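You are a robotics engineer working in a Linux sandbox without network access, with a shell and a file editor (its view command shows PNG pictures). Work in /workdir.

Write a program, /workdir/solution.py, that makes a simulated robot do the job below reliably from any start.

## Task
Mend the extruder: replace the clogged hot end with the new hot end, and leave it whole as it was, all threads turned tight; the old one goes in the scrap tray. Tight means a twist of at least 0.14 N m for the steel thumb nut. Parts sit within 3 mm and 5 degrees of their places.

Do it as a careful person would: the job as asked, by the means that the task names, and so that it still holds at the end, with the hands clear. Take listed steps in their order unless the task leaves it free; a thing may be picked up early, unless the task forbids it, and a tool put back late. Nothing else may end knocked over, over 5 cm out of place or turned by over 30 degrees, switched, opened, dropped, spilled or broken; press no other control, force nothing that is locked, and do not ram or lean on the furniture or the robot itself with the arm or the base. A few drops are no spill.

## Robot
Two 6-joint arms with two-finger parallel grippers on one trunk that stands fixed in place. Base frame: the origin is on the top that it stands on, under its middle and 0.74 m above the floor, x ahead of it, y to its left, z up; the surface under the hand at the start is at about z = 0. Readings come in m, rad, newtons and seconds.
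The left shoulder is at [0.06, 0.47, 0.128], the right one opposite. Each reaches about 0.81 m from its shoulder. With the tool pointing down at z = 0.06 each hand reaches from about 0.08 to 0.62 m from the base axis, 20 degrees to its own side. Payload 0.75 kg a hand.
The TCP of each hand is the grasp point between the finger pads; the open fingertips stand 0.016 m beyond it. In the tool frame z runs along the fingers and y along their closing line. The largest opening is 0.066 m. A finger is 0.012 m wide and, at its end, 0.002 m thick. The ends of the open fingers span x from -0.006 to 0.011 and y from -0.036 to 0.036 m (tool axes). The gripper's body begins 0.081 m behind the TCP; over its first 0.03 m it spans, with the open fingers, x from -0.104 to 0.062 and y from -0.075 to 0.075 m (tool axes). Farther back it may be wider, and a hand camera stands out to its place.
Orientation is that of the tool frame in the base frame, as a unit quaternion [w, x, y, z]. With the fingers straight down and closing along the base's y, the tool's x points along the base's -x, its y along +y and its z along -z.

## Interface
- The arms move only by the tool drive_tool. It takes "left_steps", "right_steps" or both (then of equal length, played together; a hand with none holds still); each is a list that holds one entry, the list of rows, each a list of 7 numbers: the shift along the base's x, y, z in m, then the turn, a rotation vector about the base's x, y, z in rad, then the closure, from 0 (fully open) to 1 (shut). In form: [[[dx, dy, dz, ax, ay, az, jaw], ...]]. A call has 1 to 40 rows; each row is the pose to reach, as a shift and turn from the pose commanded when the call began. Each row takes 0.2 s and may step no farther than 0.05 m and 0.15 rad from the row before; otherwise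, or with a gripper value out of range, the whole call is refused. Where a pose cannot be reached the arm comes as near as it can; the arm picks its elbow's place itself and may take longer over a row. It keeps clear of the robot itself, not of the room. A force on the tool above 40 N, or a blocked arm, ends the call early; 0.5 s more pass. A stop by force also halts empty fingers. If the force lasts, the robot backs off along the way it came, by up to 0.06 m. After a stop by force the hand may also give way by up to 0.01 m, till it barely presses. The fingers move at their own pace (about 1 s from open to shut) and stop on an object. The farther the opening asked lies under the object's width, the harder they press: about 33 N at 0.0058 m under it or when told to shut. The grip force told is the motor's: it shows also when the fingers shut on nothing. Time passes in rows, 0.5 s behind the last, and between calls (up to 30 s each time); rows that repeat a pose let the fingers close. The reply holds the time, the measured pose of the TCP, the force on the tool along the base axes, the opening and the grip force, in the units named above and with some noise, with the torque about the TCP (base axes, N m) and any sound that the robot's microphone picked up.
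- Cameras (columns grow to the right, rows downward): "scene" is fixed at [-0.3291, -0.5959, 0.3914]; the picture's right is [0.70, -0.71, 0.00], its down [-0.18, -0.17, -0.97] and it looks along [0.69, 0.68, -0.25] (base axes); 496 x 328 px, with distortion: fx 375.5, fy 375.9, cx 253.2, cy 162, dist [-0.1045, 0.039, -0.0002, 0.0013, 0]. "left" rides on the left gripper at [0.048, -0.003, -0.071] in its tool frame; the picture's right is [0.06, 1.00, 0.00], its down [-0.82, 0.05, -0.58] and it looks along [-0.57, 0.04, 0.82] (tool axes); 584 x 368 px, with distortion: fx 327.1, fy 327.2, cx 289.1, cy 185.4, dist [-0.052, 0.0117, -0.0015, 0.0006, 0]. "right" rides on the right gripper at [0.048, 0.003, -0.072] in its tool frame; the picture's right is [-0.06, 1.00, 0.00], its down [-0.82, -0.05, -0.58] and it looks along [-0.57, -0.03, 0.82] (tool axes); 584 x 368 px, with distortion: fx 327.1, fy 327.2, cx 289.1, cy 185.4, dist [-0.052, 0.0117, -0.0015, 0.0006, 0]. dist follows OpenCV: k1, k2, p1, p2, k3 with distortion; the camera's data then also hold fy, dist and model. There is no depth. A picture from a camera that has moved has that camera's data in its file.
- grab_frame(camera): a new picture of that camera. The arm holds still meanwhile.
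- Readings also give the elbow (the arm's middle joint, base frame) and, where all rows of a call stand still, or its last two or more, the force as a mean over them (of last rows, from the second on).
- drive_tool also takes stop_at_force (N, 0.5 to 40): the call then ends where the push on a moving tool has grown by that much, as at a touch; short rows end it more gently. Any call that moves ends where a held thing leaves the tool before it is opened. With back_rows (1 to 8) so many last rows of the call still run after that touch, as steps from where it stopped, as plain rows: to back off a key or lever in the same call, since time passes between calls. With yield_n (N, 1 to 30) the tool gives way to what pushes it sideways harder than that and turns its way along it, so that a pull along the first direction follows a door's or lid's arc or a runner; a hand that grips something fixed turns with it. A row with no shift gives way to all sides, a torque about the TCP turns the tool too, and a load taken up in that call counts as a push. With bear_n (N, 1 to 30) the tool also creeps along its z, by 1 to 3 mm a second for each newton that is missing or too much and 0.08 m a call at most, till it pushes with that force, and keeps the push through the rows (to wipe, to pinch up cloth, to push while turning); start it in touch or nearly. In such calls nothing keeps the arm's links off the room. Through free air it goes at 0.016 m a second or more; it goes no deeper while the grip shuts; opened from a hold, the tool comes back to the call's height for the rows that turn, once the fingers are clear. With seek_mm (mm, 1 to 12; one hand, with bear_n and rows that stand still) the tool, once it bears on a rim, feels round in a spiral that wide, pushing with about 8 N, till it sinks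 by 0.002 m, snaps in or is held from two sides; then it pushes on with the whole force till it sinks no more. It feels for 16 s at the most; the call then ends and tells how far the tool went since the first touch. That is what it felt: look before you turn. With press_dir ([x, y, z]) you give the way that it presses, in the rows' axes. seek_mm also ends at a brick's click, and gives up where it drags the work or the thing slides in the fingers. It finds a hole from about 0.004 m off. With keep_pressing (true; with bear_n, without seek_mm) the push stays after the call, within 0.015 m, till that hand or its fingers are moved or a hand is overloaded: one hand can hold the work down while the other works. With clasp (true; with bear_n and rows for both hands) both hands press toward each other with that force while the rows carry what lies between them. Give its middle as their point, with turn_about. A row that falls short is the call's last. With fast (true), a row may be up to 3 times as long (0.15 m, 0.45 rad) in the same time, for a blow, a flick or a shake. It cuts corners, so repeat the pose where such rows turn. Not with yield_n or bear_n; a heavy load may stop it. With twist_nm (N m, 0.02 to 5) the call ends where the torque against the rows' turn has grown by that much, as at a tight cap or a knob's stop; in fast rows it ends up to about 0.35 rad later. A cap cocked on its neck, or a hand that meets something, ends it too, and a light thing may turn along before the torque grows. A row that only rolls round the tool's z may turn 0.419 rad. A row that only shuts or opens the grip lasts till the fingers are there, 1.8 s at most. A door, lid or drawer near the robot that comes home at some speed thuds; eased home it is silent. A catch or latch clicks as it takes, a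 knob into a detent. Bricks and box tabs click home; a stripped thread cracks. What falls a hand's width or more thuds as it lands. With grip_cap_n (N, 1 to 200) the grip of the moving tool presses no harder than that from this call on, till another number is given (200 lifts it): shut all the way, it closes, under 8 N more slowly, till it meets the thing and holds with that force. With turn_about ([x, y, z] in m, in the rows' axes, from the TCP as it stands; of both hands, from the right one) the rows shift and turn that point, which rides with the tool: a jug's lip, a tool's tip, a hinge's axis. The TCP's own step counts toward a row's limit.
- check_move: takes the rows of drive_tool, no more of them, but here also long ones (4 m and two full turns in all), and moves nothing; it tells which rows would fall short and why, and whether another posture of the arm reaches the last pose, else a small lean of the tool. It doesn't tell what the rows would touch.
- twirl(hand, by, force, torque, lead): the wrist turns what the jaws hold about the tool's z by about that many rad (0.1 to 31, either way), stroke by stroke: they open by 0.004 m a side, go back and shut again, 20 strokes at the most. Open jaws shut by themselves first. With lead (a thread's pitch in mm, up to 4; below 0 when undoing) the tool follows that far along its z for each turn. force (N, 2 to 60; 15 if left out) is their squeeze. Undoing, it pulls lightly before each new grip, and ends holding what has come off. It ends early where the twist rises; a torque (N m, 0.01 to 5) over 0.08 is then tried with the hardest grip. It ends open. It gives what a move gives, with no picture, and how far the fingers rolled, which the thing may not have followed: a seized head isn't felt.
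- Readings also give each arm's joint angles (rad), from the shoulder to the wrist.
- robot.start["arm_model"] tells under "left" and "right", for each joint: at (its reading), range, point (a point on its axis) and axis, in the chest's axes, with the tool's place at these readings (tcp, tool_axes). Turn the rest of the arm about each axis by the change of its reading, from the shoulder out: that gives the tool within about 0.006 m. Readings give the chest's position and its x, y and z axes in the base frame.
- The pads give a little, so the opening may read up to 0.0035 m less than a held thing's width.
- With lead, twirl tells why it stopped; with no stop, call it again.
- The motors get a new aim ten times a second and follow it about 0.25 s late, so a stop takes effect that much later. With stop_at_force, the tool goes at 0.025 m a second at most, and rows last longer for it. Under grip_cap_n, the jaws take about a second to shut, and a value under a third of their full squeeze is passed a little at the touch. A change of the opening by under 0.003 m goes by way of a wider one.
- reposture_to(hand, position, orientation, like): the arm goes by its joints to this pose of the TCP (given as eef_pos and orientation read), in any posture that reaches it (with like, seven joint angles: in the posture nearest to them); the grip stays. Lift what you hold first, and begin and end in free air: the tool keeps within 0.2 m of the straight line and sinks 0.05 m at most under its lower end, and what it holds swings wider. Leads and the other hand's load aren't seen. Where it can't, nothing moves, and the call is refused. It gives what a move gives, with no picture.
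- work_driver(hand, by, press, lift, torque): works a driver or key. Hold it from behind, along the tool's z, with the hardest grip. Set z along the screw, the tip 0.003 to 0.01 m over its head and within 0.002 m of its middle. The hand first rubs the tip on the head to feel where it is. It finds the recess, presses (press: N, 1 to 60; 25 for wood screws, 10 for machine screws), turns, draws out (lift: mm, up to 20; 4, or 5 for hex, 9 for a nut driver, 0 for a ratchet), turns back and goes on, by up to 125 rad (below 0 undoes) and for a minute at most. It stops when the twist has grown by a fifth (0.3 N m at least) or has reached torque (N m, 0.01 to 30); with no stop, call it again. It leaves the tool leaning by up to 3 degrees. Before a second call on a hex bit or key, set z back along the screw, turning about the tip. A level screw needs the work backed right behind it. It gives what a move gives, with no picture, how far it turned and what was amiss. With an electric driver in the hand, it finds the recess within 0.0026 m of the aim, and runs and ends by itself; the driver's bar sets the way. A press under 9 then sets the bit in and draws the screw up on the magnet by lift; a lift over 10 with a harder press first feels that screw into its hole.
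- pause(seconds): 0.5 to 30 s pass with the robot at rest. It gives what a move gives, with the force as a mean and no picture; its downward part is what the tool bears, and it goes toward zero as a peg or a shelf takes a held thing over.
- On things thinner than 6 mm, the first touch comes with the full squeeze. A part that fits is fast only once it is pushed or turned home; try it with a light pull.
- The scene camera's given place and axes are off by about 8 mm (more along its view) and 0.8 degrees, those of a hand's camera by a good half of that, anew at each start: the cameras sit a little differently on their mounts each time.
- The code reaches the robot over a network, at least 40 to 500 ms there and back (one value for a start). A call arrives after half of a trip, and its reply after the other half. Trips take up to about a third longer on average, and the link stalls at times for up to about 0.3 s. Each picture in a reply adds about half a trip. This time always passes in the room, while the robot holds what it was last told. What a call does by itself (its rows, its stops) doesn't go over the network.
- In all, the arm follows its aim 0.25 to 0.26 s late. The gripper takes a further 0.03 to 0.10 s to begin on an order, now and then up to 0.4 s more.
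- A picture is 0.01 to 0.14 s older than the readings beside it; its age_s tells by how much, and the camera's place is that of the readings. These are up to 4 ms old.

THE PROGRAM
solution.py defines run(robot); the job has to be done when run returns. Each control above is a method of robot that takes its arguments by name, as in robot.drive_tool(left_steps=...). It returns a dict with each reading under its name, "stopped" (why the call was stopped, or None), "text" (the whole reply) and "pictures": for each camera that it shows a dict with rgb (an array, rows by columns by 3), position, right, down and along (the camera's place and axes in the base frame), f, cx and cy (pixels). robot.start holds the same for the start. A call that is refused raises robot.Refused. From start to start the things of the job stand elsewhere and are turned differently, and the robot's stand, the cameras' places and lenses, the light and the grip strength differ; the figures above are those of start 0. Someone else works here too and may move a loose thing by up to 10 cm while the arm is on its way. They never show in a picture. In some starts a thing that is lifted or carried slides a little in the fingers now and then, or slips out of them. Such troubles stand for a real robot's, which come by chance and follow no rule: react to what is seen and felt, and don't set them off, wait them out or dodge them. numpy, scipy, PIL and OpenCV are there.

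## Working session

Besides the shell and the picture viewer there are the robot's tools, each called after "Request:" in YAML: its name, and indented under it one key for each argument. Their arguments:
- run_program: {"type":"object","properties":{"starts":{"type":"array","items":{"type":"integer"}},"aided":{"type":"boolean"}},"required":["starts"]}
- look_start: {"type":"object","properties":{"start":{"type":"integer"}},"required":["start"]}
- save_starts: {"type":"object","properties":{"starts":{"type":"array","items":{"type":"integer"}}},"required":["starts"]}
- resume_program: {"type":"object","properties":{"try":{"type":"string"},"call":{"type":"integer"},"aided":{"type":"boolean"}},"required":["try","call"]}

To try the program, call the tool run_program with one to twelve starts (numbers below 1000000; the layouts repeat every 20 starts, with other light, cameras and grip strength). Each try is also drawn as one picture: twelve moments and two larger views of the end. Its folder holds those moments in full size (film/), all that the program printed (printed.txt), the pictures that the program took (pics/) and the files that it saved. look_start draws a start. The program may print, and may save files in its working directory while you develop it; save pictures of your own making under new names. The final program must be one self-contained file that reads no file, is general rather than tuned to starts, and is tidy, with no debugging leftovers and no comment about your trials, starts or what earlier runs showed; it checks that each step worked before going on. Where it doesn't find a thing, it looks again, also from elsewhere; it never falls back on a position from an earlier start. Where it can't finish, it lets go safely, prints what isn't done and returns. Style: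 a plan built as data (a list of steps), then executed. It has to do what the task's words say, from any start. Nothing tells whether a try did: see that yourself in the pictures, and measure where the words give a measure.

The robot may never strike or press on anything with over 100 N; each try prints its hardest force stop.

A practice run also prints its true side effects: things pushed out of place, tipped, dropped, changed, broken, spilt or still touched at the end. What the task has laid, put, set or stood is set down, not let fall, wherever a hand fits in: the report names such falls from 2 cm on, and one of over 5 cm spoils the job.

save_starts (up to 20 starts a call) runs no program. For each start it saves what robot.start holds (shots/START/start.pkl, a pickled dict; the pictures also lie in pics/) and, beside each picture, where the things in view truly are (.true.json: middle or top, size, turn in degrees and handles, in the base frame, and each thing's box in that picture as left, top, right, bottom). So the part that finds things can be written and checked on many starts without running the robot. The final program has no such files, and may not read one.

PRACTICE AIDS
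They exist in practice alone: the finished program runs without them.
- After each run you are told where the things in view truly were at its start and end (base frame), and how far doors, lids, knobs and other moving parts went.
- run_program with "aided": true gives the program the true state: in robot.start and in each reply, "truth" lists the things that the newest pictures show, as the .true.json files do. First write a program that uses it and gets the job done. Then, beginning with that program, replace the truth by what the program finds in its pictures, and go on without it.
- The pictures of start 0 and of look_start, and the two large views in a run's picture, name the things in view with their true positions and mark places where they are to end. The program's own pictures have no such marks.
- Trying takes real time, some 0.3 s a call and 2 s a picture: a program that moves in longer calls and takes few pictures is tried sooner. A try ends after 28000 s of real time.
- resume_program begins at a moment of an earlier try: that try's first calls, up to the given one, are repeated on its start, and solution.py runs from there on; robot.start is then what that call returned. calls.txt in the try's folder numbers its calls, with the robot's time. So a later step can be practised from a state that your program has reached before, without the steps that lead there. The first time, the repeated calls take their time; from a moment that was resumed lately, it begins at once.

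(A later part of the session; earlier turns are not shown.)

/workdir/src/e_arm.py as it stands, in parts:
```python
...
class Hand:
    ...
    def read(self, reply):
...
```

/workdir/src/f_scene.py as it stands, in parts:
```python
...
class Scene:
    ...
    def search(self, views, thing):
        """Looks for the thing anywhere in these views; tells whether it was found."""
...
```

```bash
cd /workdir; ls runs | grep 043; ls -la runs/043_start93 runs/043_start95 2>&1 | head -30; cat runs/043_start93/printed.txt; tail -5 runs/043_start93/calls.txt | cut -c1-300; free -m; cat /sys/fs/cgroup/memory.max /sys/fs/cgroup/memory.peak /sys/fs/cgroup/memory.events 2>/dev/null; df -h /workdir /tmp | cat; ps aux --sort=-rss | head -8 | cut -c1-200; du -sh /workdir/runs /tmp 2>/dev/null
```

```text
043_start100
043_start101
043_start102
043_start103
043_start92
043_start93
043_start94
043_start95
043_start96
043_start97
043_start98
043_start99
runs/043_start93:
total 1316
drwxr-xr-x   4 agent agent    4096 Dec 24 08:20 .
drwxr-xr-x 134 agent agent    4096 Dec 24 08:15 ..
-rw-r--r--   1 agent agent    1404 Jan  1  1970 calls.txt
drwxr-xr-x   2 agent agent    4096 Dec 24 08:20 film
-rw-r--r--   1 agent agent 1216011 Jan  1  1970 film.png
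drwxr-xr-x   2 agent agent    4096 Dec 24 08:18 pics
-rw-r--r--   1 agent agent       0 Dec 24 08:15 printed.txt
-rw-r--r--   1 agent agent  106575 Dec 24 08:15 solution.py

runs/043_start95:
total 124
drwxr-xr-x   4 agent agent   4096 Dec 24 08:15 .
drwxr-xr-x 134 agent agent   4096 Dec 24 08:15 ..
drwxr-xr-x   2 agent agent   4096 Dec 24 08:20 .link
drwxr-xr-x   2 agent agent   4096 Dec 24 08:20 pics
-rw-r--r--   1 agent agent      0 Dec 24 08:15 printed.txt
-rw-r--r--   1 agent agent 106575 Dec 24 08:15 solution.py
62 157.0 s grab_frame
63 161.2 s drive_tool
64 161.3 s grab_frame
65 165.1 s drive_tool
66 165.3 s grab_frame
               total        used        free      shared  buff/cache   available
Mem:            3984         374        3594          13         249        3610
Swap:              0           0           0
Filesystem      Size  Used Avail Use% Mounted on
/dev/vda        252G  9.2G   72G  12% /
/dev/vda        252G  9.2G   72G  12% /
USER       PID %CPU %MEM    VSZ   RSS TTY      STAT START   TIME COMMAND
root         1  0.6  0.3  67868 15020 ?        S<Ll Dec23   8:00 /process_api --firecracker-init --addr 0.0.0.0:2024 --max-ws-buffer-size 32768 --block-local-connections --log-vsock-port 5002 --contro
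agent    11609  0.0  0.1   7112  4208 ?        R    09:15   0:00 ps aux --sort=-rss
agent    11594  0.0  0.0   6264  3472 ?        S    09:15   0:00 bash /dev/fd/3
agent      444  0.0  0.0   6264  3464 ?        Ss   Dec23   0:01 bash /dev/fd/3
agent    11611  0.0  0.0   7696  3444 ?        S    09:15   0:00 cut -c1-200
agent    11610  0.0  0.0   7696  3300 ?        S    09:15   0:00 head -8
7.6G	/workdir/runs
219M	/tmp
```

View /workdir/runs/043_start94/film.png

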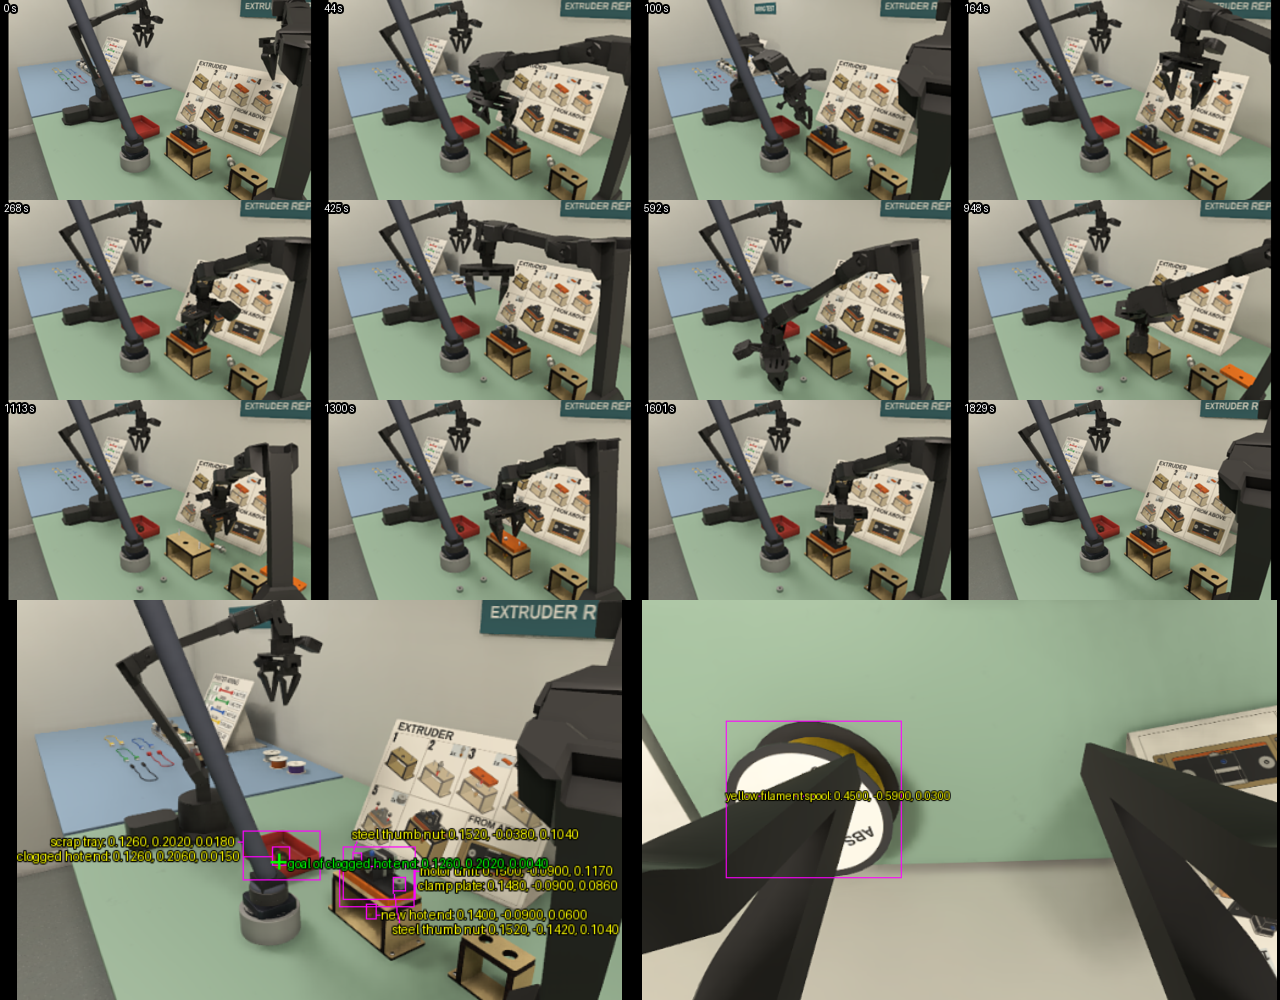

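```bash
cd /workdir; sed -i 's/        beside = tint - (np.median/        relative = tint - (np.median/; s/np.float32(low) - beside, beside - np.float32(high)/np.float32(low) - relative, relative - np.float32(high)/' src/d_vision.py; python build.py final; grep -n "relative" solution.py | cut -c1-140; OMP_NUM_THREADS=1 python /tmp/mem.py; rm -rf /tmp/src_044; cp -r src /tmp/src_044; grep -c "\.tint" solution.py
```

```text
2222 lines
319:        relative = tint - (np.median(tint[green], 0) if green.sum() > 500 else np.float32(TABLE_TINT))
322:            excess = np.maximum(np.maximum(np.float32(low) - relative, relative - np.float32(high)), 0)
views 14 MB 107 t 2.0 float32
rack True [  29.51 -221.35    0.04    0.02   -0.22   -0.06]
tray True [ -37.4   196.54   -2.32    0.91    0.5  -103.9 ]
new hot end True [-107.72  -41.12   13.59  -77.33  -53.36  -88.69]
26622 t 10.6
0
```

Request:
run_program:
  starts: [104,105,106,107,108,109,110,111,112,113]

```text
start 104: the program ran to its end; ended at 1490 s after 736 calls; force stops 0; side effects: none; picture: runs/044_start104/film.png
truly, at the start (base frame, m): new hot end middle [0.121, 0.032, 0.011], turned 64.0 degrees; clamp plate middle [0.248, 0.01, 0.086], turned -90.0 degrees; motor unit middle [0.25, 0.01, 0.117], turned -90.0 degrees; steel thumb nut middle [0.252, 0.062, 0.104], turned -90.0 degrees; steel thumb nut middle [0.252, -0.042, 0.104], turned -90.0 degrees; clogged hot end middle [0.24, 0.01, 0.06], turned -90.0 degrees; scrap top [0.237, 0.282, 0.004], turned -94.0 degrees; scrap tray middle [0.237, 0.282, 0.018], turned -94.0 degrees; yellow filament spool middle [0.55, -0.49, 0.03], turned -65.0 degrees; extruder leaflet middle [0.508, -0.059, 0.133], turned -92.0 degrees
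truly, at the end (base frame, m): new hot end middle [0.24, 0.01, 0.06], turned 70.0 degrees; clamp plate middle [0.248, 0.01, 0.086], turned -90.0 degrees; motor unit middle [0.25, 0.011, 0.117], turned -90.0 degrees; steel thumb nut middle [0.252, 0.062, 0.104], turned -87.0 degrees; steel thumb nut middle [0.252, -0.042, 0.104], turned 169.0 degrees; clogged hot end middle [0.239, 0.254, 0.015], turned -14.0 degrees; scrap top [0.239, 0.278, 0.004], turned -94.0 degrees; scrap tray middle [0.239, 0.278, 0.018], turned -94.0 degrees; yellow filament spool middle [0.55, -0.49, 0.03], turned -65.0 degrees
The extruder is mended.

start 105: the program ran to its end; ended at 2239 s after 928 calls; force stops 0; side effects: none; picture: runs/044_start105/film.png
truly, at the start (base frame, m): new hot end middle [0.258, 0.034, 0.011], turned -88.0 degrees; clamp plate middle [0.148, 0.06, 0.086], turned -90.0 degrees; motor unit middle [0.15, 0.06, 0.117], turned -90.0 degrees; steel thumb nut middle [0.152, 0.008, 0.104], turned -90.0 degrees; clogged hot end middle [0.14, 0.06, 0.06], turned -90.0 degrees; yellow filament spool middle [0.45, -0.44, 0.03], turned -65.0 degrees; extruder leaflet middle [0.425, 0.163, 0.133], turned -88.0 degrees; scrap tray middle [0.078, 0.26, 0.018], turned -55.0 degrees
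truly, at the end (base frame, m): new hot end middle [0.14, 0.06, 0.06], turned 17.0 degrees; clamp plate middle [0.147, 0.059, 0.086], turned -90.0 degrees; motor unit middle [0.15, 0.059, 0.117], turned -90.0 degrees; steel thumb nut middle [0.152, 0.112, 0.104], turned 76.0 degrees; steel thumb nut middle [0.152, 0.008, 0.104], turned -68.0 degrees; clogged hot end middle [0.062, 0.248, 0.015], turned -108.0 degrees; yellow filament spool middle [0.45, -0.44, 0.03], turned -65.0 degrees; extruder leaflet middle [0.425, 0.163, 0.133], turned -88.0 degrees; scrap tray middle [0.078, 0.26, 0.018], turned -55.0 degrees
Trouble in the step 'put in the new hot end': the new hot end slipped out of the fingers.
Trouble in the step 'put on the clamp plate': the clamp plate slipped out of the fingers.
Trouble in the step 'put on the clamp plate': the clamp plate cannot be turned upright.
Trouble in the step 'put on the clamp plate': the clamp plate cannot be turned upright.
Trouble in the step 'put on the clamp plate': the clamp plate cannot be turned upright.
Trouble in the step 'put on the clamp plate': the clamp plate cannot be turned upright.
Trouble in the step 'put on the clamp plate': the clamp plate cannot be turned upright.
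The extruder is mended.

start 106: the program ran to its end; ended at 1765 s after 714 calls; force stops 0; side effects: none; picture: runs/044_start106/film.png
truly, at the start (base frame, m): new hot end middle [0.121, 0.001, 0.011], turned 78.0 degrees; clamp plate middle [0.248, -0.09, 0.086], turned -90.0 degrees; motor unit middle [0.25, -0.09, 0.117], turned -90.0 degrees; steel thumb nut middle [0.252, -0.038, 0.104], turned -90.0 degrees; steel thumb nut middle [0.252, -0.142, 0.104], turned -90.0 degrees; clogged hot end middle [0.24, -0.09, 0.06], turned -90.0 degrees; scrap top [0.195, 0.189, 0.004], turned -89.0 degrees; extruder leaflet middle [0.441, -0.156, 0.133], turned -99.0 degrees; purple wire reel middle [0.58, 0.75, 0.015], turned 10.0 degrees; scrap tray middle [0.195, 0.189, 0.018], turned -89.0 degrees
truly, at the end (base frame, m): new hot end middle [0.24, -0.09, 0.06], turned 115.0 degrees; clamp plate middle [0.248, -0.09, 0.086], turned -90.0 degrees; motor unit middle [0.251, -0.089, 0.117], turned -90.0 degrees; steel thumb nut middle [0.252, -0.038, 0.104], turned 57.0 degrees; steel thumb nut middle [0.252, -0.142, 0.104], turned 92.0 degrees; clogged hot end middle [0.177, 0.184, 0.015], turned 113.0 degrees; scrap top [0.195, 0.188, 0.004], turned -89.0 degrees; scrap tray middle [0.195, 0.188, 0.018], turned -89.0 degrees; extruder leaflet middle [0.441, -0.156, 0.133], turned -99.0 degrees
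The extruder is mended.

start 107: the program ran to its end; ended at 1782 s after 806 calls; force stops 0; side effects: none; picture: runs/044_start107/film.png
truly, at the start (base frame, m): new hot end middle [0.194, -0.366, 0.014], turned -88.0 degrees; clamp plate middle [0.198, -0.09, 0.086], turned -90.0 degrees; motor unit middle [0.2, -0.09, 0.117], turned -90.0 degrees; steel thumb nut middle [0.202, -0.038, 0.104], turned -90.0 degrees; steel thumb nut middle [0.202, -0.142, 0.104], turned -90.0 degrees; scrap top [0.133, 0.088, 0.004], turned -81.0 degrees; extruder leaflet middle [0.41, -0.179, 0.133], turned -91.0 degrees; yellow filament spool middle [0.5, -0.59, 0.03], turned -65.0 degrees; purple wire reel middle [0.53, 0.75, 0.015], turned 10.0 degrees
truly, at the end (base frame, m): clamp plate middle [0.198, -0.089, 0.086], turned -90.0 degrees; motor unit middle [0.199, -0.089, 0.117], turned -90.0 degrees; steel thumb nut middle [0.202, -0.038, 0.104], turned 101.0 degrees; steel thumb nut middle [0.202, -0.142, 0.104], turned 169.0 degrees; clogged hot end middle [0.153, 0.096, 0.015], turned 159.0 degrees; scrap top [0.133, 0.088, 0.004], turned -81.0 degrees; extruder leaflet middle [0.41, -0.179, 0.133], turned -91.0 degrees; yellow filament spool middle [0.5, -0.59, 0.03], turned -65.0 degrees; scrap tray middle [0.133, 0.088, 0.018], turned -81.0 degrees
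Trouble in the step 'take off the clamp plate': the clamp plate slipped out of the fingers.
The extruder is mended.

start 108: the program ran to its end; ended at 803 s after 496 calls; force stops 0; side effects: none; picture: runs/044_start108/film.png
truly, at the start (base frame, m): new hot end middle [-0.001, -0.178, 0.011], turned 91.0 degrees; clamp plate middle [0.148, -0.09, 0.086], turned -90.0 degrees; motor unit middle [0.15, -0.09, 0.117], turned -90.0 degrees; steel thumb nut middle [0.152, -0.038, 0.104], turned -90.0 degrees; steel thumb nut middle [0.152, -0.142, 0.104], turned -90.0 degrees; clogged hot end middle [0.14, -0.09, 0.06], turned -90.0 degrees; extruder leaflet middle [0.421, -0.201, 0.133], turned -94.0 degrees
truly, at the end (base frame, m): new hot end middle [-0.089, -0.245, 0.011], turned -169.0 degrees; clamp plate middle [0.057, -0.118, 0.006], turned -84.0 degrees; motor unit middle [-0.193, -0.208, 0.025], turned -60.0 degrees; steel thumb nut middle [0.27, -0.049, 0.006], turned 45.0 degrees; steel thumb nut middle [0.272, -0.165, 0.006], turned -160.0 degrees; clogged hot end middle [0.14, -0.09, 0.06], turned -90.0 degrees; scrap top [0.18, 0.131, 0.004], turned -69.0 degrees; extruder leaflet middle [0.421, -0.201, 0.133], turned -94.0 degrees; yellow filament spool middle [0.45, -0.59, 0.03], turned -65.0 degrees; scrap tray middle [0.18, 0.131, 0.018], turned -69.0 degrees
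Trouble in the step 'take off the clamp plate': there is no room to put the clamp plate.
Trouble in the step 'take off the clamp plate': there is no room to put the clamp plate.
Trouble in the step 'take off the clamp plate': there is no room to put the clamp plate.
Trouble in the step 'take off the clamp plate': there is no room to put the clamp plate.
Trouble in the step 'take off the clamp plate': there is no room to put the clamp plate.
Trouble in the step 'take off the clamp plate': there is no room to put the clamp plate.
Trouble in the step 'take off the clamp plate': there is no room to put the clamp plate.
Trouble in the step 'take off the clamp plate': there is no room to put the clamp plate.
Trouble in the step 'take off the clamp plate': there is no room to put the clamp plate.
Stopped, because there is no room to put the clamp plate. Not done: take off the clamp plate; lay the clogged hot end in the scrap tray; put in the new hot end; put on the clamp plate; put on the motor unit; screw on the right nut; screw on the left nut; take the hands away.

start 109: the program ran to its end; ended at 1558 s after 684 calls; force stops 0; side effects: none; picture: runs/044_start109/film.png
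truly, at the start (base frame, m): new hot end middle [0.32, -0.363, 0.011], turned 3.0 degrees; clamp plate middle [0.248, -0.09, 0.086], turned -90.0 degrees; motor unit middle [0.25, -0.09, 0.117], turned -90.0 degrees; steel thumb nut middle [0.252, -0.038, 0.104], turned -90.0 degrees; steel thumb nut middle [0.252, -0.142, 0.104], turned -90.0 degrees; clogged hot end middle [0.24, -0.09, 0.06], turned -90.0 degrees; scrap top [0.176, 0.153, 0.004], turned -106.0 degrees; extruder leaflet middle [0.489, -0.059, 0.133], turned -84.0 degrees
truly, at the end (base frame, m): new hot end middle [0.24, -0.09, 0.06], turned 96.0 degrees; clamp plate middle [0.249, -0.089, 0.086], turned -90.0 degrees; motor unit middle [0.251, -0.089, 0.117], turned -90.0 degrees; steel thumb nut middle [0.252, -0.038, 0.104], turned 40.0 degrees; steel thumb nut middle [0.252, -0.142, 0.104], turned -117.0 degrees; clogged hot end middle [0.172, 0.151, 0.015], turned 163.0 degrees; scrap top [0.176, 0.153, 0.004], turned -106.0 degrees; scrap tray middle [0.176, 0.153, 0.018], turned -106.0 degrees
The extruder is mended.

start 110: the program ran to its end; ended at 1500 s after 760 calls; force stops 0; side effects: none; picture: runs/044_start110/film.png
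truly, at the start (base frame, m): new hot end middle [0.126, -0.01, 0.011], turned 66.0 degrees; clamp plate middle [0.248, 0.01, 0.086], turned -90.0 degrees; motor unit middle [0.25, 0.01, 0.117], turned -90.0 degrees; steel thumb nut middle [0.252, 0.062, 0.104], turned -90.0 degrees; steel thumb nut middle [0.252, -0.042, 0.104], turned -90.0 degrees; clogged hot end middle [0.24, 0.01, 0.06], turned -90.0 degrees; scrap top [0.229, 0.179, 0.004], turned -90.0 degrees; scrap tray middle [0.229, 0.179, 0.018], turned -90.0 degrees; extruder leaflet middle [0.491, -0.065, 0.133], turned -101.0 degrees
truly, at the end (base frame, m): new hot end middle [0.24, 0.01, 0.06], turned 114.0 degrees; clamp plate middle [0.248, 0.009, 0.086], turned -90.0 degrees; motor unit middle [0.25, 0.01, 0.117], turned -90.0 degrees; steel thumb nut middle [0.252, 0.062, 0.104], turned 107.0 degrees; steel thumb nut middle [0.252, -0.042, 0.104], turned -41.0 degrees; clogged hot end middle [0.232, 0.174, 0.015], turned -11.0 degrees; scrap top [0.229, 0.177, 0.004], turned -90.0 degrees; scrap tray middle [0.229, 0.177, 0.018], turned -90.0 degrees; yellow filament spool middle [0.55, -0.49, 0.03], turned -65.0 degrees
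The extruder is mended.

start 111: the program ran to its end; ended at 1303 s after 675 calls; force stops 0; side effects: none; picture: runs/044_start111/film.png
truly, at the start (base frame, m): new hot end middle [0.364, -0.081, 0.011], turned -51.0 degrees; clamp plate middle [0.248, -0.04, 0.086], turned -90.0 degrees; motor unit middle [0.25, -0.04, 0.117], turned -90.0 degrees; steel thumb nut middle [0.252, 0.012, 0.104], turned -90.0 degrees; steel thumb nut middle [0.252, -0.092, 0.104], turned -90.0 degrees; clogged hot end middle [0.24, -0.04, 0.06], turned -90.0 degrees; scrap top [0.195, 0.2, 0.004], turned -96.0 degrees; scrap tray middle [0.195, 0.2, 0.018], turned -96.0 degrees; extruder leaflet middle [0.541, -0.089, 0.133], turned -80.0 degrees
truly, at the end (base frame, m): new hot end middle [0.24, -0.039, 0.06], turned 126.0 degrees; clamp plate middle [0.247, -0.039, 0.086], turned -90.0 degrees; motor unit middle [0.25, -0.039, 0.117], turned -90.0 degrees; steel thumb nut middle [0.252, 0.012, 0.104], turned -19.0 degrees; clogged hot end middle [0.196, 0.196, 0.015], turned 121.0 degrees; scrap top [0.195, 0.198, 0.004], turned -96.0 degrees; scrap tray middle [0.195, 0.198, 0.018], turned -96.0 degrees; yellow filament spool middle [0.55, -0.54, 0.03], turned -65.0 degrees
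The extruder is mended.

start 112: the program ran to its end; ended at 2762 s after 929 calls; force stops 0; side effects: ex nut1 on the floor; picture: runs/044_start112/film.png
truly, at the start (base frame, m): new hot end middle [0.135, 0.001, 0.011], turned 160.0 degrees; clamp plate middle [0.248, 0.06, 0.086], turned -90.0 degrees; motor unit middle [0.25, 0.06, 0.117], turned -90.0 degrees; steel thumb nut middle [0.252, 0.112, 0.104], turned -90.0 degrees; steel thumb nut middle [0.252, 0.008, 0.104], turned -90.0 degrees; clogged hot end middle [0.24, 0.06, 0.06], turned -90.0 degrees; scrap top [0.213, 0.258, 0.004], turned -104.0 degrees; scrap tray middle [0.213, 0.258, 0.018], turned -104.0 degrees; yellow filament spool middle [0.55, -0.44, 0.03], turned -65.0 degrees; extruder leaflet middle [0.526, -0.06, 0.133], turned -101.0 degrees
truly, at the end (base frame, m): new hot end middle [0.24, 0.06, 0.06], turned 81.0 degrees; clamp plate middle [0.249, 0.059, 0.086], turned -90.0 degrees; motor unit middle [0.251, 0.06, 0.117], turned -90.0 degrees; clogged hot end middle [0.21, 0.231, 0.015], turned -11.0 degrees; scrap top [0.214, 0.255, 0.004], turned -104.0 degrees; scrap tray middle [0.214, 0.255, 0.018], turned -104.0 degrees; yellow filament spool middle [0.55, -0.44, 0.03], turned -65.0 degrees
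Trouble in the step 'put on the clamp plate': the clamp plate slipped out of the fingers.
Trouble in the step 'screw on the right nut': the fingers haven't got the right nut.
Trouble in the step 'screw on the right nut': the right nut is not seen on its stud.
Trouble in the step 'screw on the right nut': the right nut is not in sight.
Trouble in the step 'screw on the right nut': the right nut is not in sight.
Trouble in the step 'screw on the right nut': the right nut is not in sight.
Trouble in the step 'screw on the right nut': the right nut is not in sight.
Trouble in the step 'screw on the right nut': the right nut is not in sight.
Trouble in the step 'screw on the right nut': the right nut is not in sight.
Trouble in the step 'screw on the right nut': the right nut is not in sight.
Stopped, because the right nut is not in sight. Not done: screw on the right nut; screw on the left nut; take the hands away.

start 113: the program ran to its end; ended at 1420 s after 696 calls; force stops 0; side effects: none; picture: runs/044_start113/film.png
truly, at the start (base frame, m): new hot end middle [0.195, -0.082, 0.011], turned -41.0 degrees; clamp plate middle [0.298, -0.09, 0.086], turned -90.0 degrees; motor unit middle [0.3, -0.09, 0.117], turned -90.0 degrees; steel thumb nut middle [0.302, -0.038, 0.104], turned -90.0 degrees; steel thumb nut middle [0.302, -0.142, 0.104], turned -90.0 degrees; clogged hot end middle [0.29, -0.09, 0.06], turned -90.0 degrees; scrap top [0.298, 0.129, 0.004], turned -108.0 degrees; extruder leaflet middle [0.476, -0.193, 0.133], turned -84.0 degrees; scrap tray middle [0.298, 0.129, 0.018], turned -108.0 degrees
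truly, at the end (base frame, m): new hot end middle [0.29, -0.089, 0.06], turned 114.0 degrees; clamp plate middle [0.299, -0.09, 0.086], turned -90.0 degrees; motor unit middle [0.301, -0.09, 0.117], turned -90.0 degrees; steel thumb nut middle [0.302, -0.038, 0.104], turned 44.0 degrees; steel thumb nut middle [0.302, -0.142, 0.104], turned 71.0 degrees; clogged hot end middle [0.293, 0.106, 0.015], turned -16.0 degrees; scrap top [0.299, 0.128, 0.004], turned -108.0 degrees; extruder leaflet middle [0.476, -0.193, 0.133], turned -84.0 degrees; scrap tray middle [0.299, 0.128, 0.018], turned -108.0 degrees
The extruder is mended.
```

```bash
cd /workdir; ls runs/044_start108; awk '{print $NF}' runs/044_start108/calls.txt | tail -150 | uniq -c | tr '\n' ';'; echo; tail -130 runs/044_start108/calls.txt | awk 'NR%10==0' | tr '\n' ';'; echo; ls runs/044_start108/pics | tail -12 | tr '\n' ' '; echo; sed -n 690,790p runs/044_start112/calls.txt | awk '{printf "%s:%s:%s ",$1,int($2),substr($NF,1,1)}'; echo; ls runs/044_start112/pics/*.png | sed 's/.*\///' | tail -125 | tr '\n' ' '
```

```text
calls.txt
film
film.png
pics
printed.txt
solution.py
     12 check_move;      1 drive_tool;     16 check_move;      1 drive_tool;     32 check_move;      1 drive_tool;     16 check_move;      1 drive_tool;     32 check_move;      1 drive_tool;     16 check_move;      1 drive_tool;     16 check_move;      4 drive_tool;
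376 680.6 s drive_tool;386 692.3 s check_move;396 702.2 s check_move;406 712.2 s check_move;416 720.9 s check_move;426 728.9 s drive_tool;436 738.4 s check_move;446 747.9 s check_move;456 757.5 s check_move;466 767.3 s check_move;476 776.7 s drive_tool;486 787.3 s check_move;496 803.2 s drive_tool;
246_right.json 246_right.png 264_right.json 264_right.png 268_right.json 268_right.png 279_right.json 279_right.png 287_left.json 287_left.png 316_left.json 316_left.png 
690:1831:d 691:1831:g 692:1837:d 693:1837:g 694:1842:d 695:1843:g 696:1847:d 697:1847:g 698:1851:d 699:1851:g 700:1862:d 701:1871:d 702:1871:g 703:1882:d 704:1886:d 705:1887:g 706:1895:d 707:1895:g 708:1903:d 709:1904:g 710:1913:d 711:1913:g 712:1919:d 713:1920:g 714:1927:d 715:1928:g 716:1930:d 717:1940:d 718:1945:d 719:1945:g 720:1952:d 721:1957:d 722:1957:g 723:1962:d 724:1963:g 725:1967:d 726:1968:g 727:1972:d 728:1972:g 729:1978:d 730:1979:g 731:1983:d 732:1984:g 733:1988:d 734:1988:g 735:1992:d 736:1993:g 737:2003:d 738:2005:d 739:2010:d 740:2011:g 741:2016:d 742:2016:g 743:2032:d 744:2033:g 745:2039:d 746:2039:g 747:2044:d 748:2044:g 749:2048:d 750:2048:g 751:2053:d 752:2053:g 753:2059:d 754:2059:g 755:2066:d 756:2066:g 757:2074:d 758:2074:g 759:2084:d 760:2084:g 761:2091:d 762:2092:g 763:2099:d 764:2100:g 765:2106:d 766:2116:d 767:2121:d 768:2121:g 769:2128:d 770:2133:d 771:2133:g 772:2138:d 773:2138:g 774:2143:d 775:2144:g 776:2147:d 777:2148:g 778:2154:d 779:2154:g 780:2159:d 781:2159:g 782:2163:d 783:2164:g 784:2168:d 785:2168:g 786:2178:d 787:2181:d 788:2186:d 789:2187:g 790:2192:d 
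698_left.png 700_left.png 702_left.png 705_left.png 707_left.png 709_left.png 712_left.png 715_left.png 717_left.png 719_left.png 721_left.png 726_left.png 729_right.png 731_right.png 733_right.png 735_right.png 737_right.png 739_right.png 741_right.png 743_right.png 747_left.png 749_left.png 751_left.png 754_left.png 756_left.png 758_left.png 760_left.png 763_left.png 766_left.png 768_left.png 770_left.png 772_left.png 774_left.png 776_left.png 781_left.png 784_right.png 786_right.png 788_right.png 790_right.png 792_right.png 794_right.png 796_right.png 798_right.png 802_left.png 804_left.png 806_left.png 808_left.png 811_left.png 813_left.png 815_left.png 817_left.png 819_left.png 821_left.png 823_left.png 825_left.png 827_left.png 831_left.png 834_right.png 836_right.png 838_right.png 840_right.png 843_right.png 845_right.png 847_right.png 849_right.png 853_left.png 855_left.png 857_left.png 859_left.png 861_left.png 863_left.png 865_left.png 868_left.png 871_left.png 874_left.png 876_left.png 878_left.png 880_left.png 882_left.png 886_left.png 889_right.png 891_right.png 893_right.png 895_right.png 897_right.png 899_right.png 901_right.png 903_right.png 908_left.png 910_left.png 912_left.png 914_left.png 916_left.png 918_left.png 920_left.png 923_left.png 927_right.png 929_right.png 934_left.png 936_left.png 938_left.png 940_left.png 944_left.png 947_right.png 949_right.png 951_right.png 953_right.png 955_right.png 957_right.png 959_right.png 961_right.png 965_left.png 967_left.png 970_left.png 972_left.png 974_left.png 976_left.png 978_left.png 981_left.png 984_left.png 986_left.png 988_left.png 990_left.png 992_left.png 994_left.png 
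```

View /workdir/runs/044_start108/film.png

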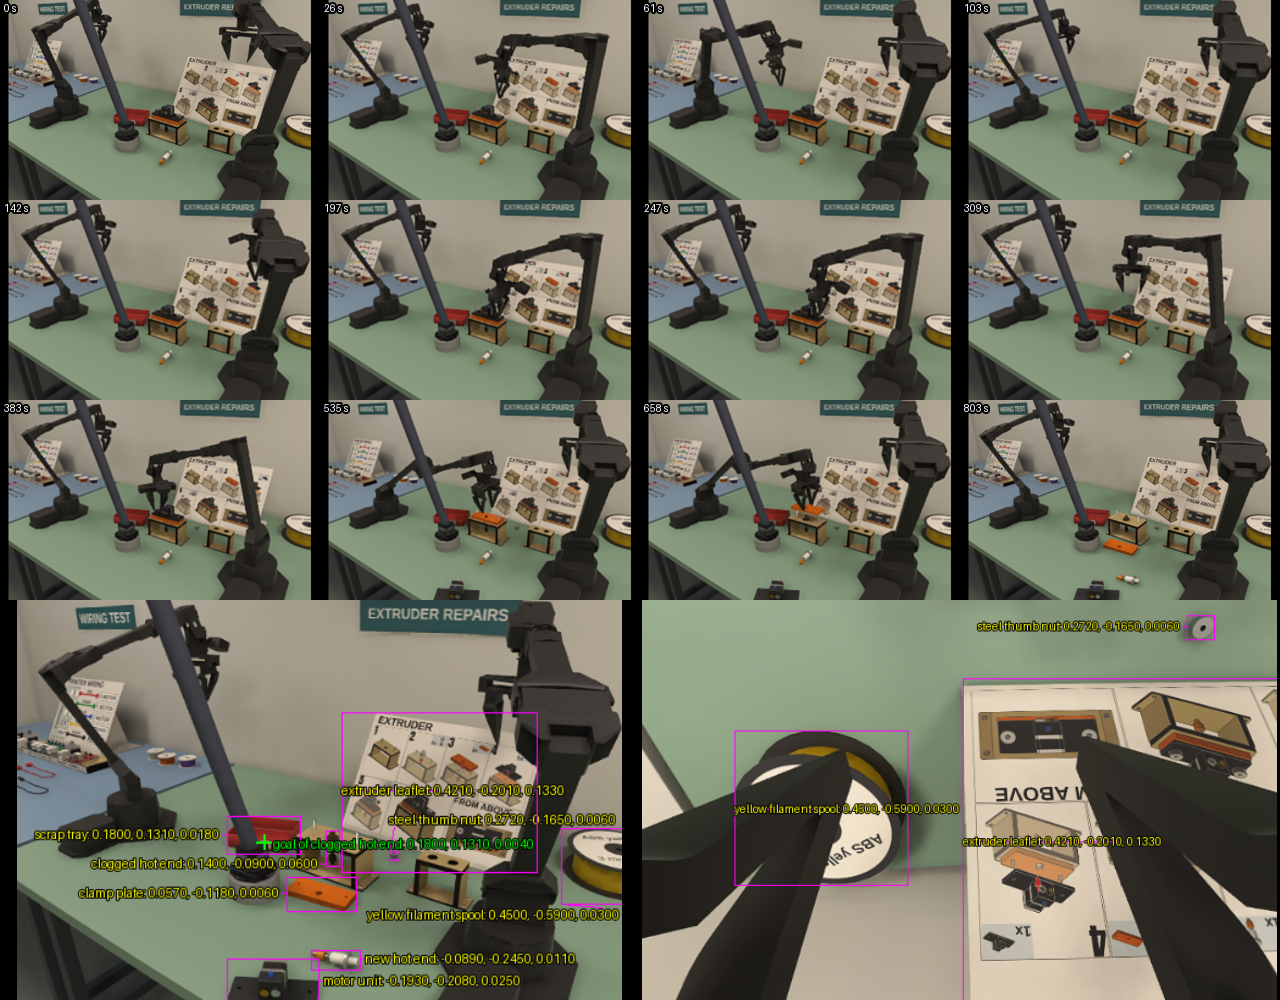

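View /workdir/runs/044_start112/film.png

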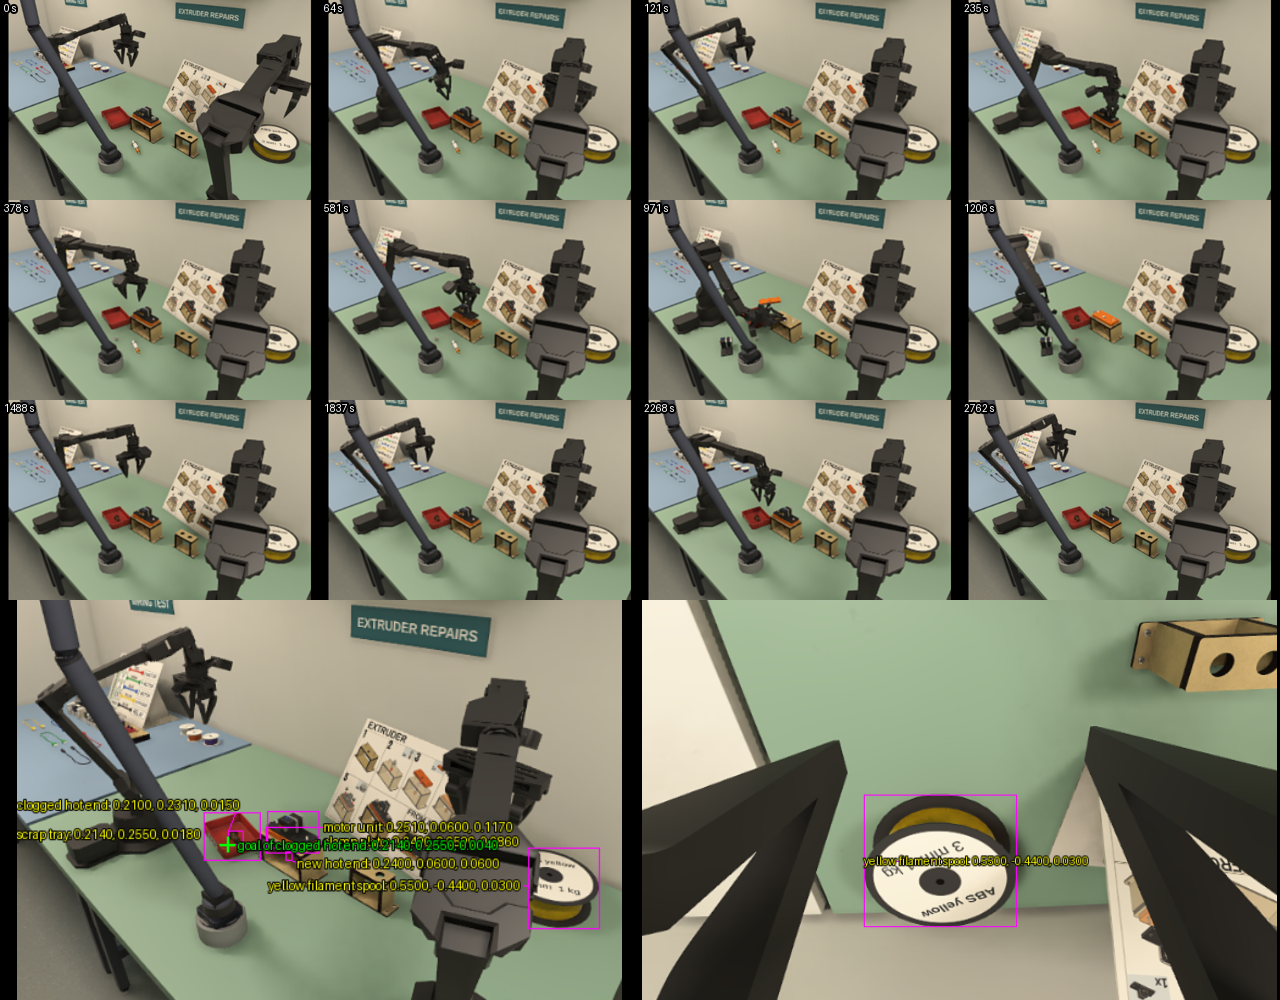

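```bash
cd /workdir; head -3 runs/044_start112/calls.txt; awk '$2>1195 && $2<1500 {printf "%s:%.0f:%s ",$1,$2,substr($NF,1,1)}' runs/044_start112/calls.txt; echo; python - <<'EOF'
import glob,os,cv2,numpy as np
L=[l.split() for l in open('runs/044_start112/calls.txt') if l[0].isdigit()]
g=[(int(l[0]),float(l[1])) for l in L if l[-1]=='grab_frame']
P=sorted(glob.glob('runs/044_start112/pics/*.png'),key=lambda p:int(os.path.basename(p).split('_')[0]))
P=[p for p in P if int(os.path.basename(p).split('_')[0])>0]
print(len(g),len(P))
sel=[(c,p) for c,p in zip(g,P) if 1235<c[1]<1470][-16:]
print([(c,os.path.basename(p)) for c,p in sel])
ims=[]
for c,p in sel:
    im=cv2.resize(cv2.imread(p),None,fx=.68,fy=.68,interpolation=cv2.INTER_AREA);cv2.putText(im,'%d %ds'%c,(4,16),0,.55,(0,0,255),2);ims.append(im)
while len(ims)%4: ims.append(ims[0]*0)
cv2.imwrite('/tmp/m.png',np.vstack([np.hstack(ims[i:i+4]) for i in range(0,len(ims),4)]))
EOF
```

```text
1 4.3 s drive_tool
2 10.7 s drive_tool
3 11.1 s grab_frame
466:1202:d 467:1203:g 468:1206:d 469:1208:d 470:1209:d 471:1211:d 472:1213:d 473:1214:d 474:1216:d 475:1218:d 476:1220:d 477:1221:d 478:1223:d 479:1225:d 480:1226:d 481:1228:d 482:1230:d 483:1231:d 484:1233:d 485:1235:d 486:1235:g 487:1238:c 488:1244:d 489:1244:g 490:1248:d 491:1248:g 492:1252:d 493:1254:d 494:1256:d 495:1257:d 496:1259:d 497:1261:d 498:1262:d 499:1264:d 500:1266:d 501:1267:d 502:1269:d 503:1271:d 504:1272:d 505:1274:d 506:1277:d 507:1279:d 508:1279:g 509:1282:c 510:1289:d 511:1289:g 512:1291:d 513:1293:d 514:1295:d 515:1296:d 516:1298:d 517:1300:d 518:1302:d 519:1303:d 520:1305:d 521:1307:d 522:1308:d 523:1310:d 524:1312:d 525:1314:d 526:1315:d 527:1317:d 528:1319:d 529:1320:d 530:1322:d 531:1324:d 532:1326:d 533:1326:g 534:1336:d 535:1342:d 536:1342:g 537:1345:d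 538:1347:d 539:1348:d 540:1349:g 541:1352:d 542:1353:d 543:1355:d 544:1357:d 545:1358:d 546:1360:d 547:1362:d 548:1364:d 549:1365:d 550:1367:d 551:1368:d 552:1372:d 553:1374:d 554:1376:d 555:1377:d 556:1379:d 557:1383:d 558:1385:d 559:1387:d 560:1388:d 561:1390:d 562:1393:d 563:1394:d 564:1397:d 565:1397:g 566:1399:d 567:1407:d 568:1408:g 569:1413:d 570:1418:d 571:1419:g 572:1423:d 573:1424:g 574:1428:d 575:1428:g 576:1432:d 577:1432:g 578:1438:d 579:1438:g 580:1443:d 581:1443:g 582:1447:d 583:1447:g 584:1451:d 585:1452:g 586:1461:d 587:1463:d 588:1469:d 589:1469:g 590:1474:d 591:1474:g 592:1478:d 593:1478:g 594:1484:d 595:1484:g 596:1488:d 597:1489:g 598:1492:d 599:1493:g 600:1497:d 601:1497:g 
243 243
[((508, 1279.3), '562_left.png'), ((511, 1289.1), '565_left.png'), ((533, 1326.1), '587_left.png'), ((536, 1342.0), '591_left.png'), ((540, 1348.7), '595_left.png'), ((565, 1397.3), '620_left.png'), ((568, 1407.7), '623_left.png'), ((571, 1418.8), '627_right.png'), ((573, 1423.5), '629_right.png'), ((575, 1428.4), '631_right.png'), ((577, 1432.2), '633_right.png'), ((579, 1438.3), '635_right.png'), ((581, 1443.2), '637_right.png'), ((583, 1447.0), '639_right.png'), ((585, 1451.5), '641_right.png'), ((589, 1469.1), '645_left.png')]
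```

View /tmp/m.png

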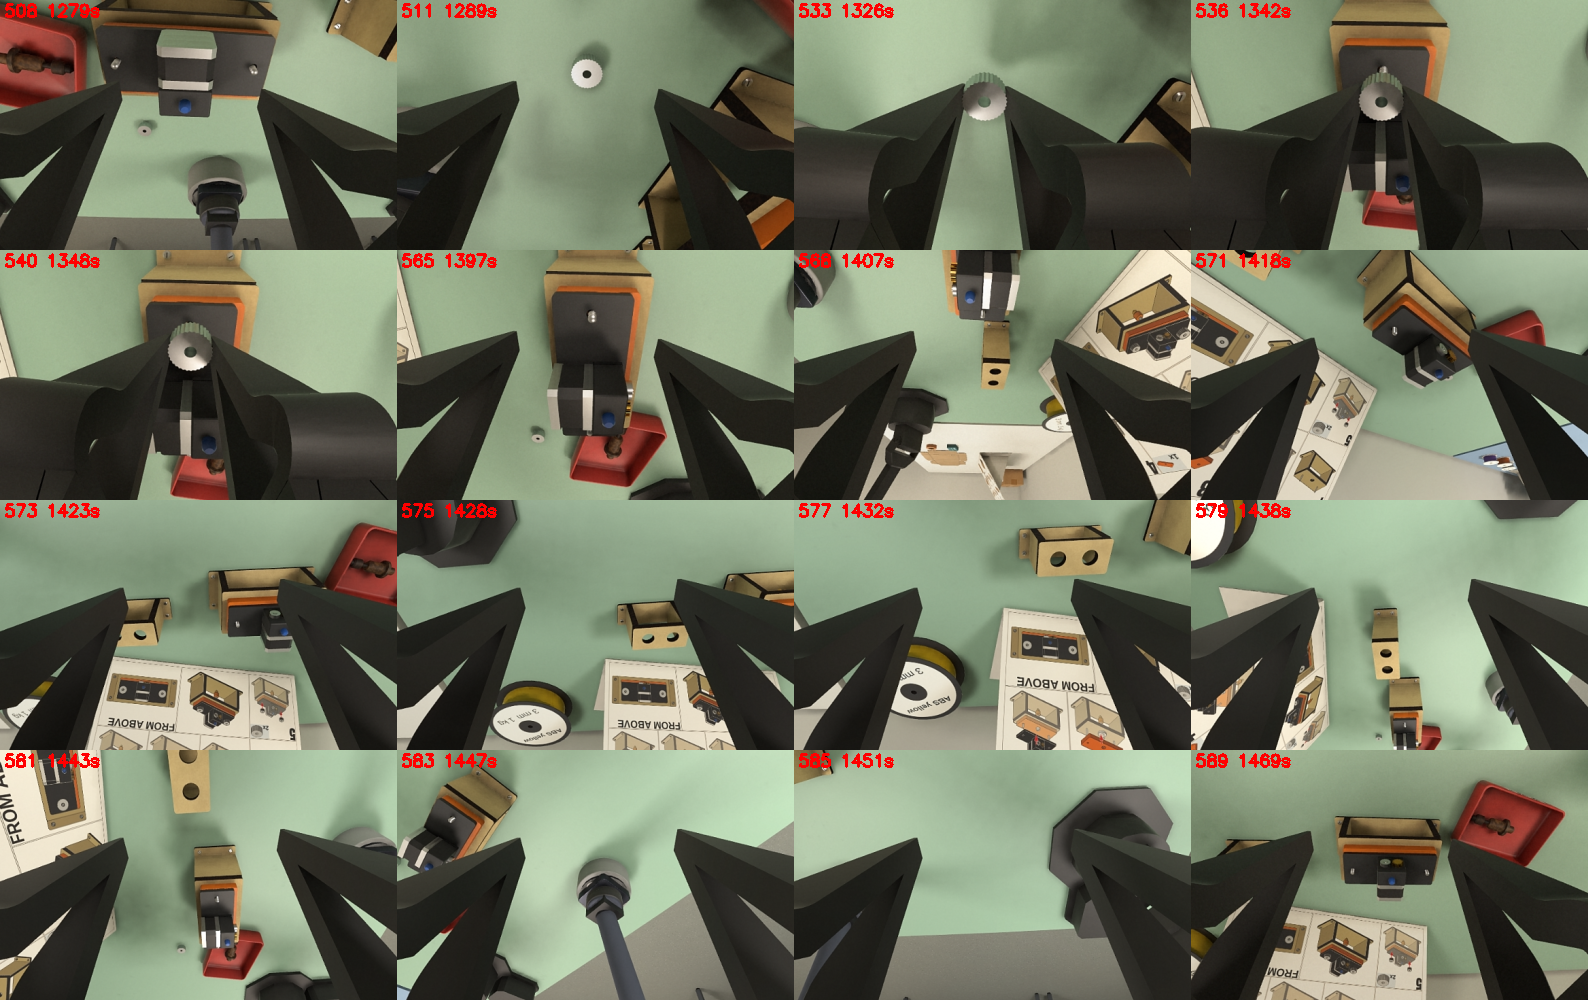

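```bash
cd /workdir; sed -n 540,565p runs/044_start112/calls.txt | awk '{printf "%s:%.1f ",$1,$2-p; p=$2}'; echo; python - <<'EOF'
import glob,re
out=[]
for f in sorted(glob.glob('runs/03[4-6]_*/log.txt')+glob.glob('runs/04[0-2]_*/log.txt')):
    t=open(f).read()
    for seg in re.findall(r'===== screw on.*?(?======|\Z)',t,re.S):
        L=seg.splitlines();ent=[i for i,l in enumerate(L) if 'enter' in l]
        if not ent: continue
        i=ent[0];j=i-1;n=0
        while 'settle' in L[j]: j-=1;n+=1
        e=re.search(r'\[(.*)\]',L[i-1]).group(1).split()[:3]
        z=[re.findall(r'\[(.*?)\]',L[k])[-1].split()[:3] for k in ent]
        out.append('%s n%d e%s z%s p%s'%(f[5:16].replace('_start',':'),n,','.join(e[:2]),'|'.join(','.join(a) for a in z),','.join(re.findall(r'pull (\S+)',seg))))
print('\n'.join(out[-62:]))
EOF
```

```text
540:1348.7 541:2.8 542:1.8 543:1.7 544:1.7 545:1.7 546:1.7 547:1.7 548:1.7 549:1.7 550:1.7 551:1.5 552:4.0 553:1.6 554:1.5 555:1.1 556:2.7 557:3.9 558:1.8 559:1.7 560:1.1 561:2.1 562:2.7 563:1.7 564:2.6 565:0.4 
034:53 n0 e-0.5,,-1.5, z-0.31,-0.39,3.94 p7.9
034:53 n0 e-4.7,,-7.1, z0.75,-0.2,5.93 p8.0
034:54 n0 e-1.2,,-5.3, z0.12,-0.66,4.04 p7.6
034:54 n0 e-0.8,,-3.9, z-0.6,-1.,3.26 p7.9
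034:57 n0 e-0.6,,-5.6, z0.17,-0.02,4.69 p8.2
034:57 n0 e-0.7,,2.6, z0.22,-0.85,6.57|0.02,1.22,2.97 p8.0
034:58 n0 e0.1,,3.5, z0.02,0.38,6.2 p7.9
034:58 n0 e-3.1,,8.4, z-0.,0.23,4.72 p7.9
034:59 n0 e-3.3,,-5.7, z-0.37,-0.19,3.78 p7.8
034:59 n0 e-3.7,,-5.6, z0.04,1.05,7.04|-0.7,-0.72,3.42 p7.9
035:60 n0 e-5.5,,-5.3, z-0.96,-0.49,3.73 p8.0
035:60 n0 e-2.8,,-4.3, z0.02,1.05,7.01|0.02,0.87,6.65|1.06,-0.16,6.6|-1.09,-0.7,3.38 p8.0
035:61 n0 e-0.2,,-3.6, z0.63,-0.78,3.82 p7.7
035:61 n0 e-1.6,,5.2, z0.2,-0.15,5.2 p8.1
035:64 n0 e-3.6,,-6.0, z0.01,-0.4,4.48 p7.8
035:64 n0 e-3.0,,8.8, z0.09,0.48,4.27 p7.9
035:65 n0 e-1.2,,7.7, z-0.51,-0.08,6.83|-0.06,-1.07,6.61|0.48,-0.41,6.55|-1.61,-0.25,6.56|0.68,1.25,3.17 p7.9
035:65 n0 e-1.6,,6.4, z0.21,0.42,3.75 p8.0
035:66 n0 e-4.2,,-7.7, z-0.35,-0.52,4.53 p8.0
035:66 n0 e-0.5,,-0.5, z-0.91,-0.54,4.28 p8.0
035:68 n0 e-2.4,,-6.9, z0.22,-0.18,4.54 p8.0
035:68 n0 e-1.3,,-5.0, z-0.51,-0.08,4.64 p8.1
035:69 n0 e-1.7,,-3.5, z-0.13,-0.45,4.3 p8.2
035:69 n0 e-1.5,,-3.2, z-0.45,-0.55,3.73 p8.1
035:70 n0 e-1.3,,-3.5, z0.04,0.71,6.66|-0.06,-0.24,4.36 p8.0
035:70 n0 e-1.3,,1.2, z0.05,0.34,3.78 p7.9
036:63 n0 e-2.1,,-5.5, z0.07,-0.39,4.14 p7.9
036:63 n0 e-0.6,,-7.2, z-0.29,-1.17,2.81 p8.0
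036:71 n0 e-3.3,,-7.2, z0.29,-0.09,4.91 p7.7
036:71 n0 e-2.1,,6.4, z0.16,-0.08,4.51 p8.0
036:72 n0 e-2.3,,9.2, z0.17,0.78,5.58 p8.2
036:72 n0 e-4.5,,8.3, z-0.1,0.39,4.45 p8.2
036:73 n0 e-3.8,,-6.1, z0.11,-0.01,10.17|0.18,-0.18,9.56|1.22,0.25,5.94 p7.9
036:73 n0 e-4.1,,-7.2, z-0.15,-0.91,3.69 p8.0
036:74 n0 e-1.3,,-6.9, z0.19,-0.27,4.42 p7.8
036:74 n0 e-2.5,,-5.2, z-0.69,-0.77,3.63 p7.9
036:75 n0 e-0.3,,-2.0, z0.1,-0.23,4.63 p8.1
036:75 n0 e-2.9,,4.7, z-0.44,0.1,4.31 p7.9
036:76 n0 e-4.6,,-4.5, z-0.88,-0.38,3.15 p7.8
036:76 n0 e-1.0,,-2.8, z-0.89,-0.88,3.52 p7.9
036:77 n0 e-0.8,,-3.9, z0.06,-0.38,4.3 p8.1
036:77 n0 e-1.2,,6.3, z0.2,1.33,3.53 p7.8
036:78 n0 e-1.6,,4.7, z0.38,0.88,3.26 p7.8
036:78 n0 e-3.8,,5.5, z0.09,0.26,3.88 p7.9
036:79 n0 e-6.2,,-7.5, z-0.85,-0.51,2.78 p7.9
036:79 n0 e-3.7,,-6.5, z-0.4,-0.91,3.26 p7.9
040:67 n0 e-3.9,,-7.4, z0.01,-0.33,4.51 p7.9
040:67 n0 e-2.2,,-8.8, z-0.63,-0.84,3.44 p7.9
042:82 n0 e-1.9,,-6.4, z-0.53,0.24,5.16 p8.3
042:82 n0 e-1.2,,7.6, z-0.22,0.32,3.11 p8.1
042:83 n0 e-2.5,,-10.1, z0.01,-0.54,4.44 p8.0
042:83 n0 e0.1,,-3.1, z-0.57,-0.96,2.9 p8.0
042:84 n0 e0.5,,0.6, z0.03,-0.47,3.71 p-1.2,-0.3,1.7,2.0
042:87 n0 e-3.1,,-6.6, z-0.11,-0.24,5.04 p7.9
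042:87 n0 e-0.1,,-2.6, z0.82,-0.26,6.72|0.21,0.13,6.61|1.82,-0.54,6.77|-0.9,-0.76,3.4 p8.0
042:91 n0 e-3.2,,-6.3, z-0.75,-0.89,3.61 p7.7
042:91 n0 e-1.9,,4.9, z0.09,0.41,4.56 p8.0
```

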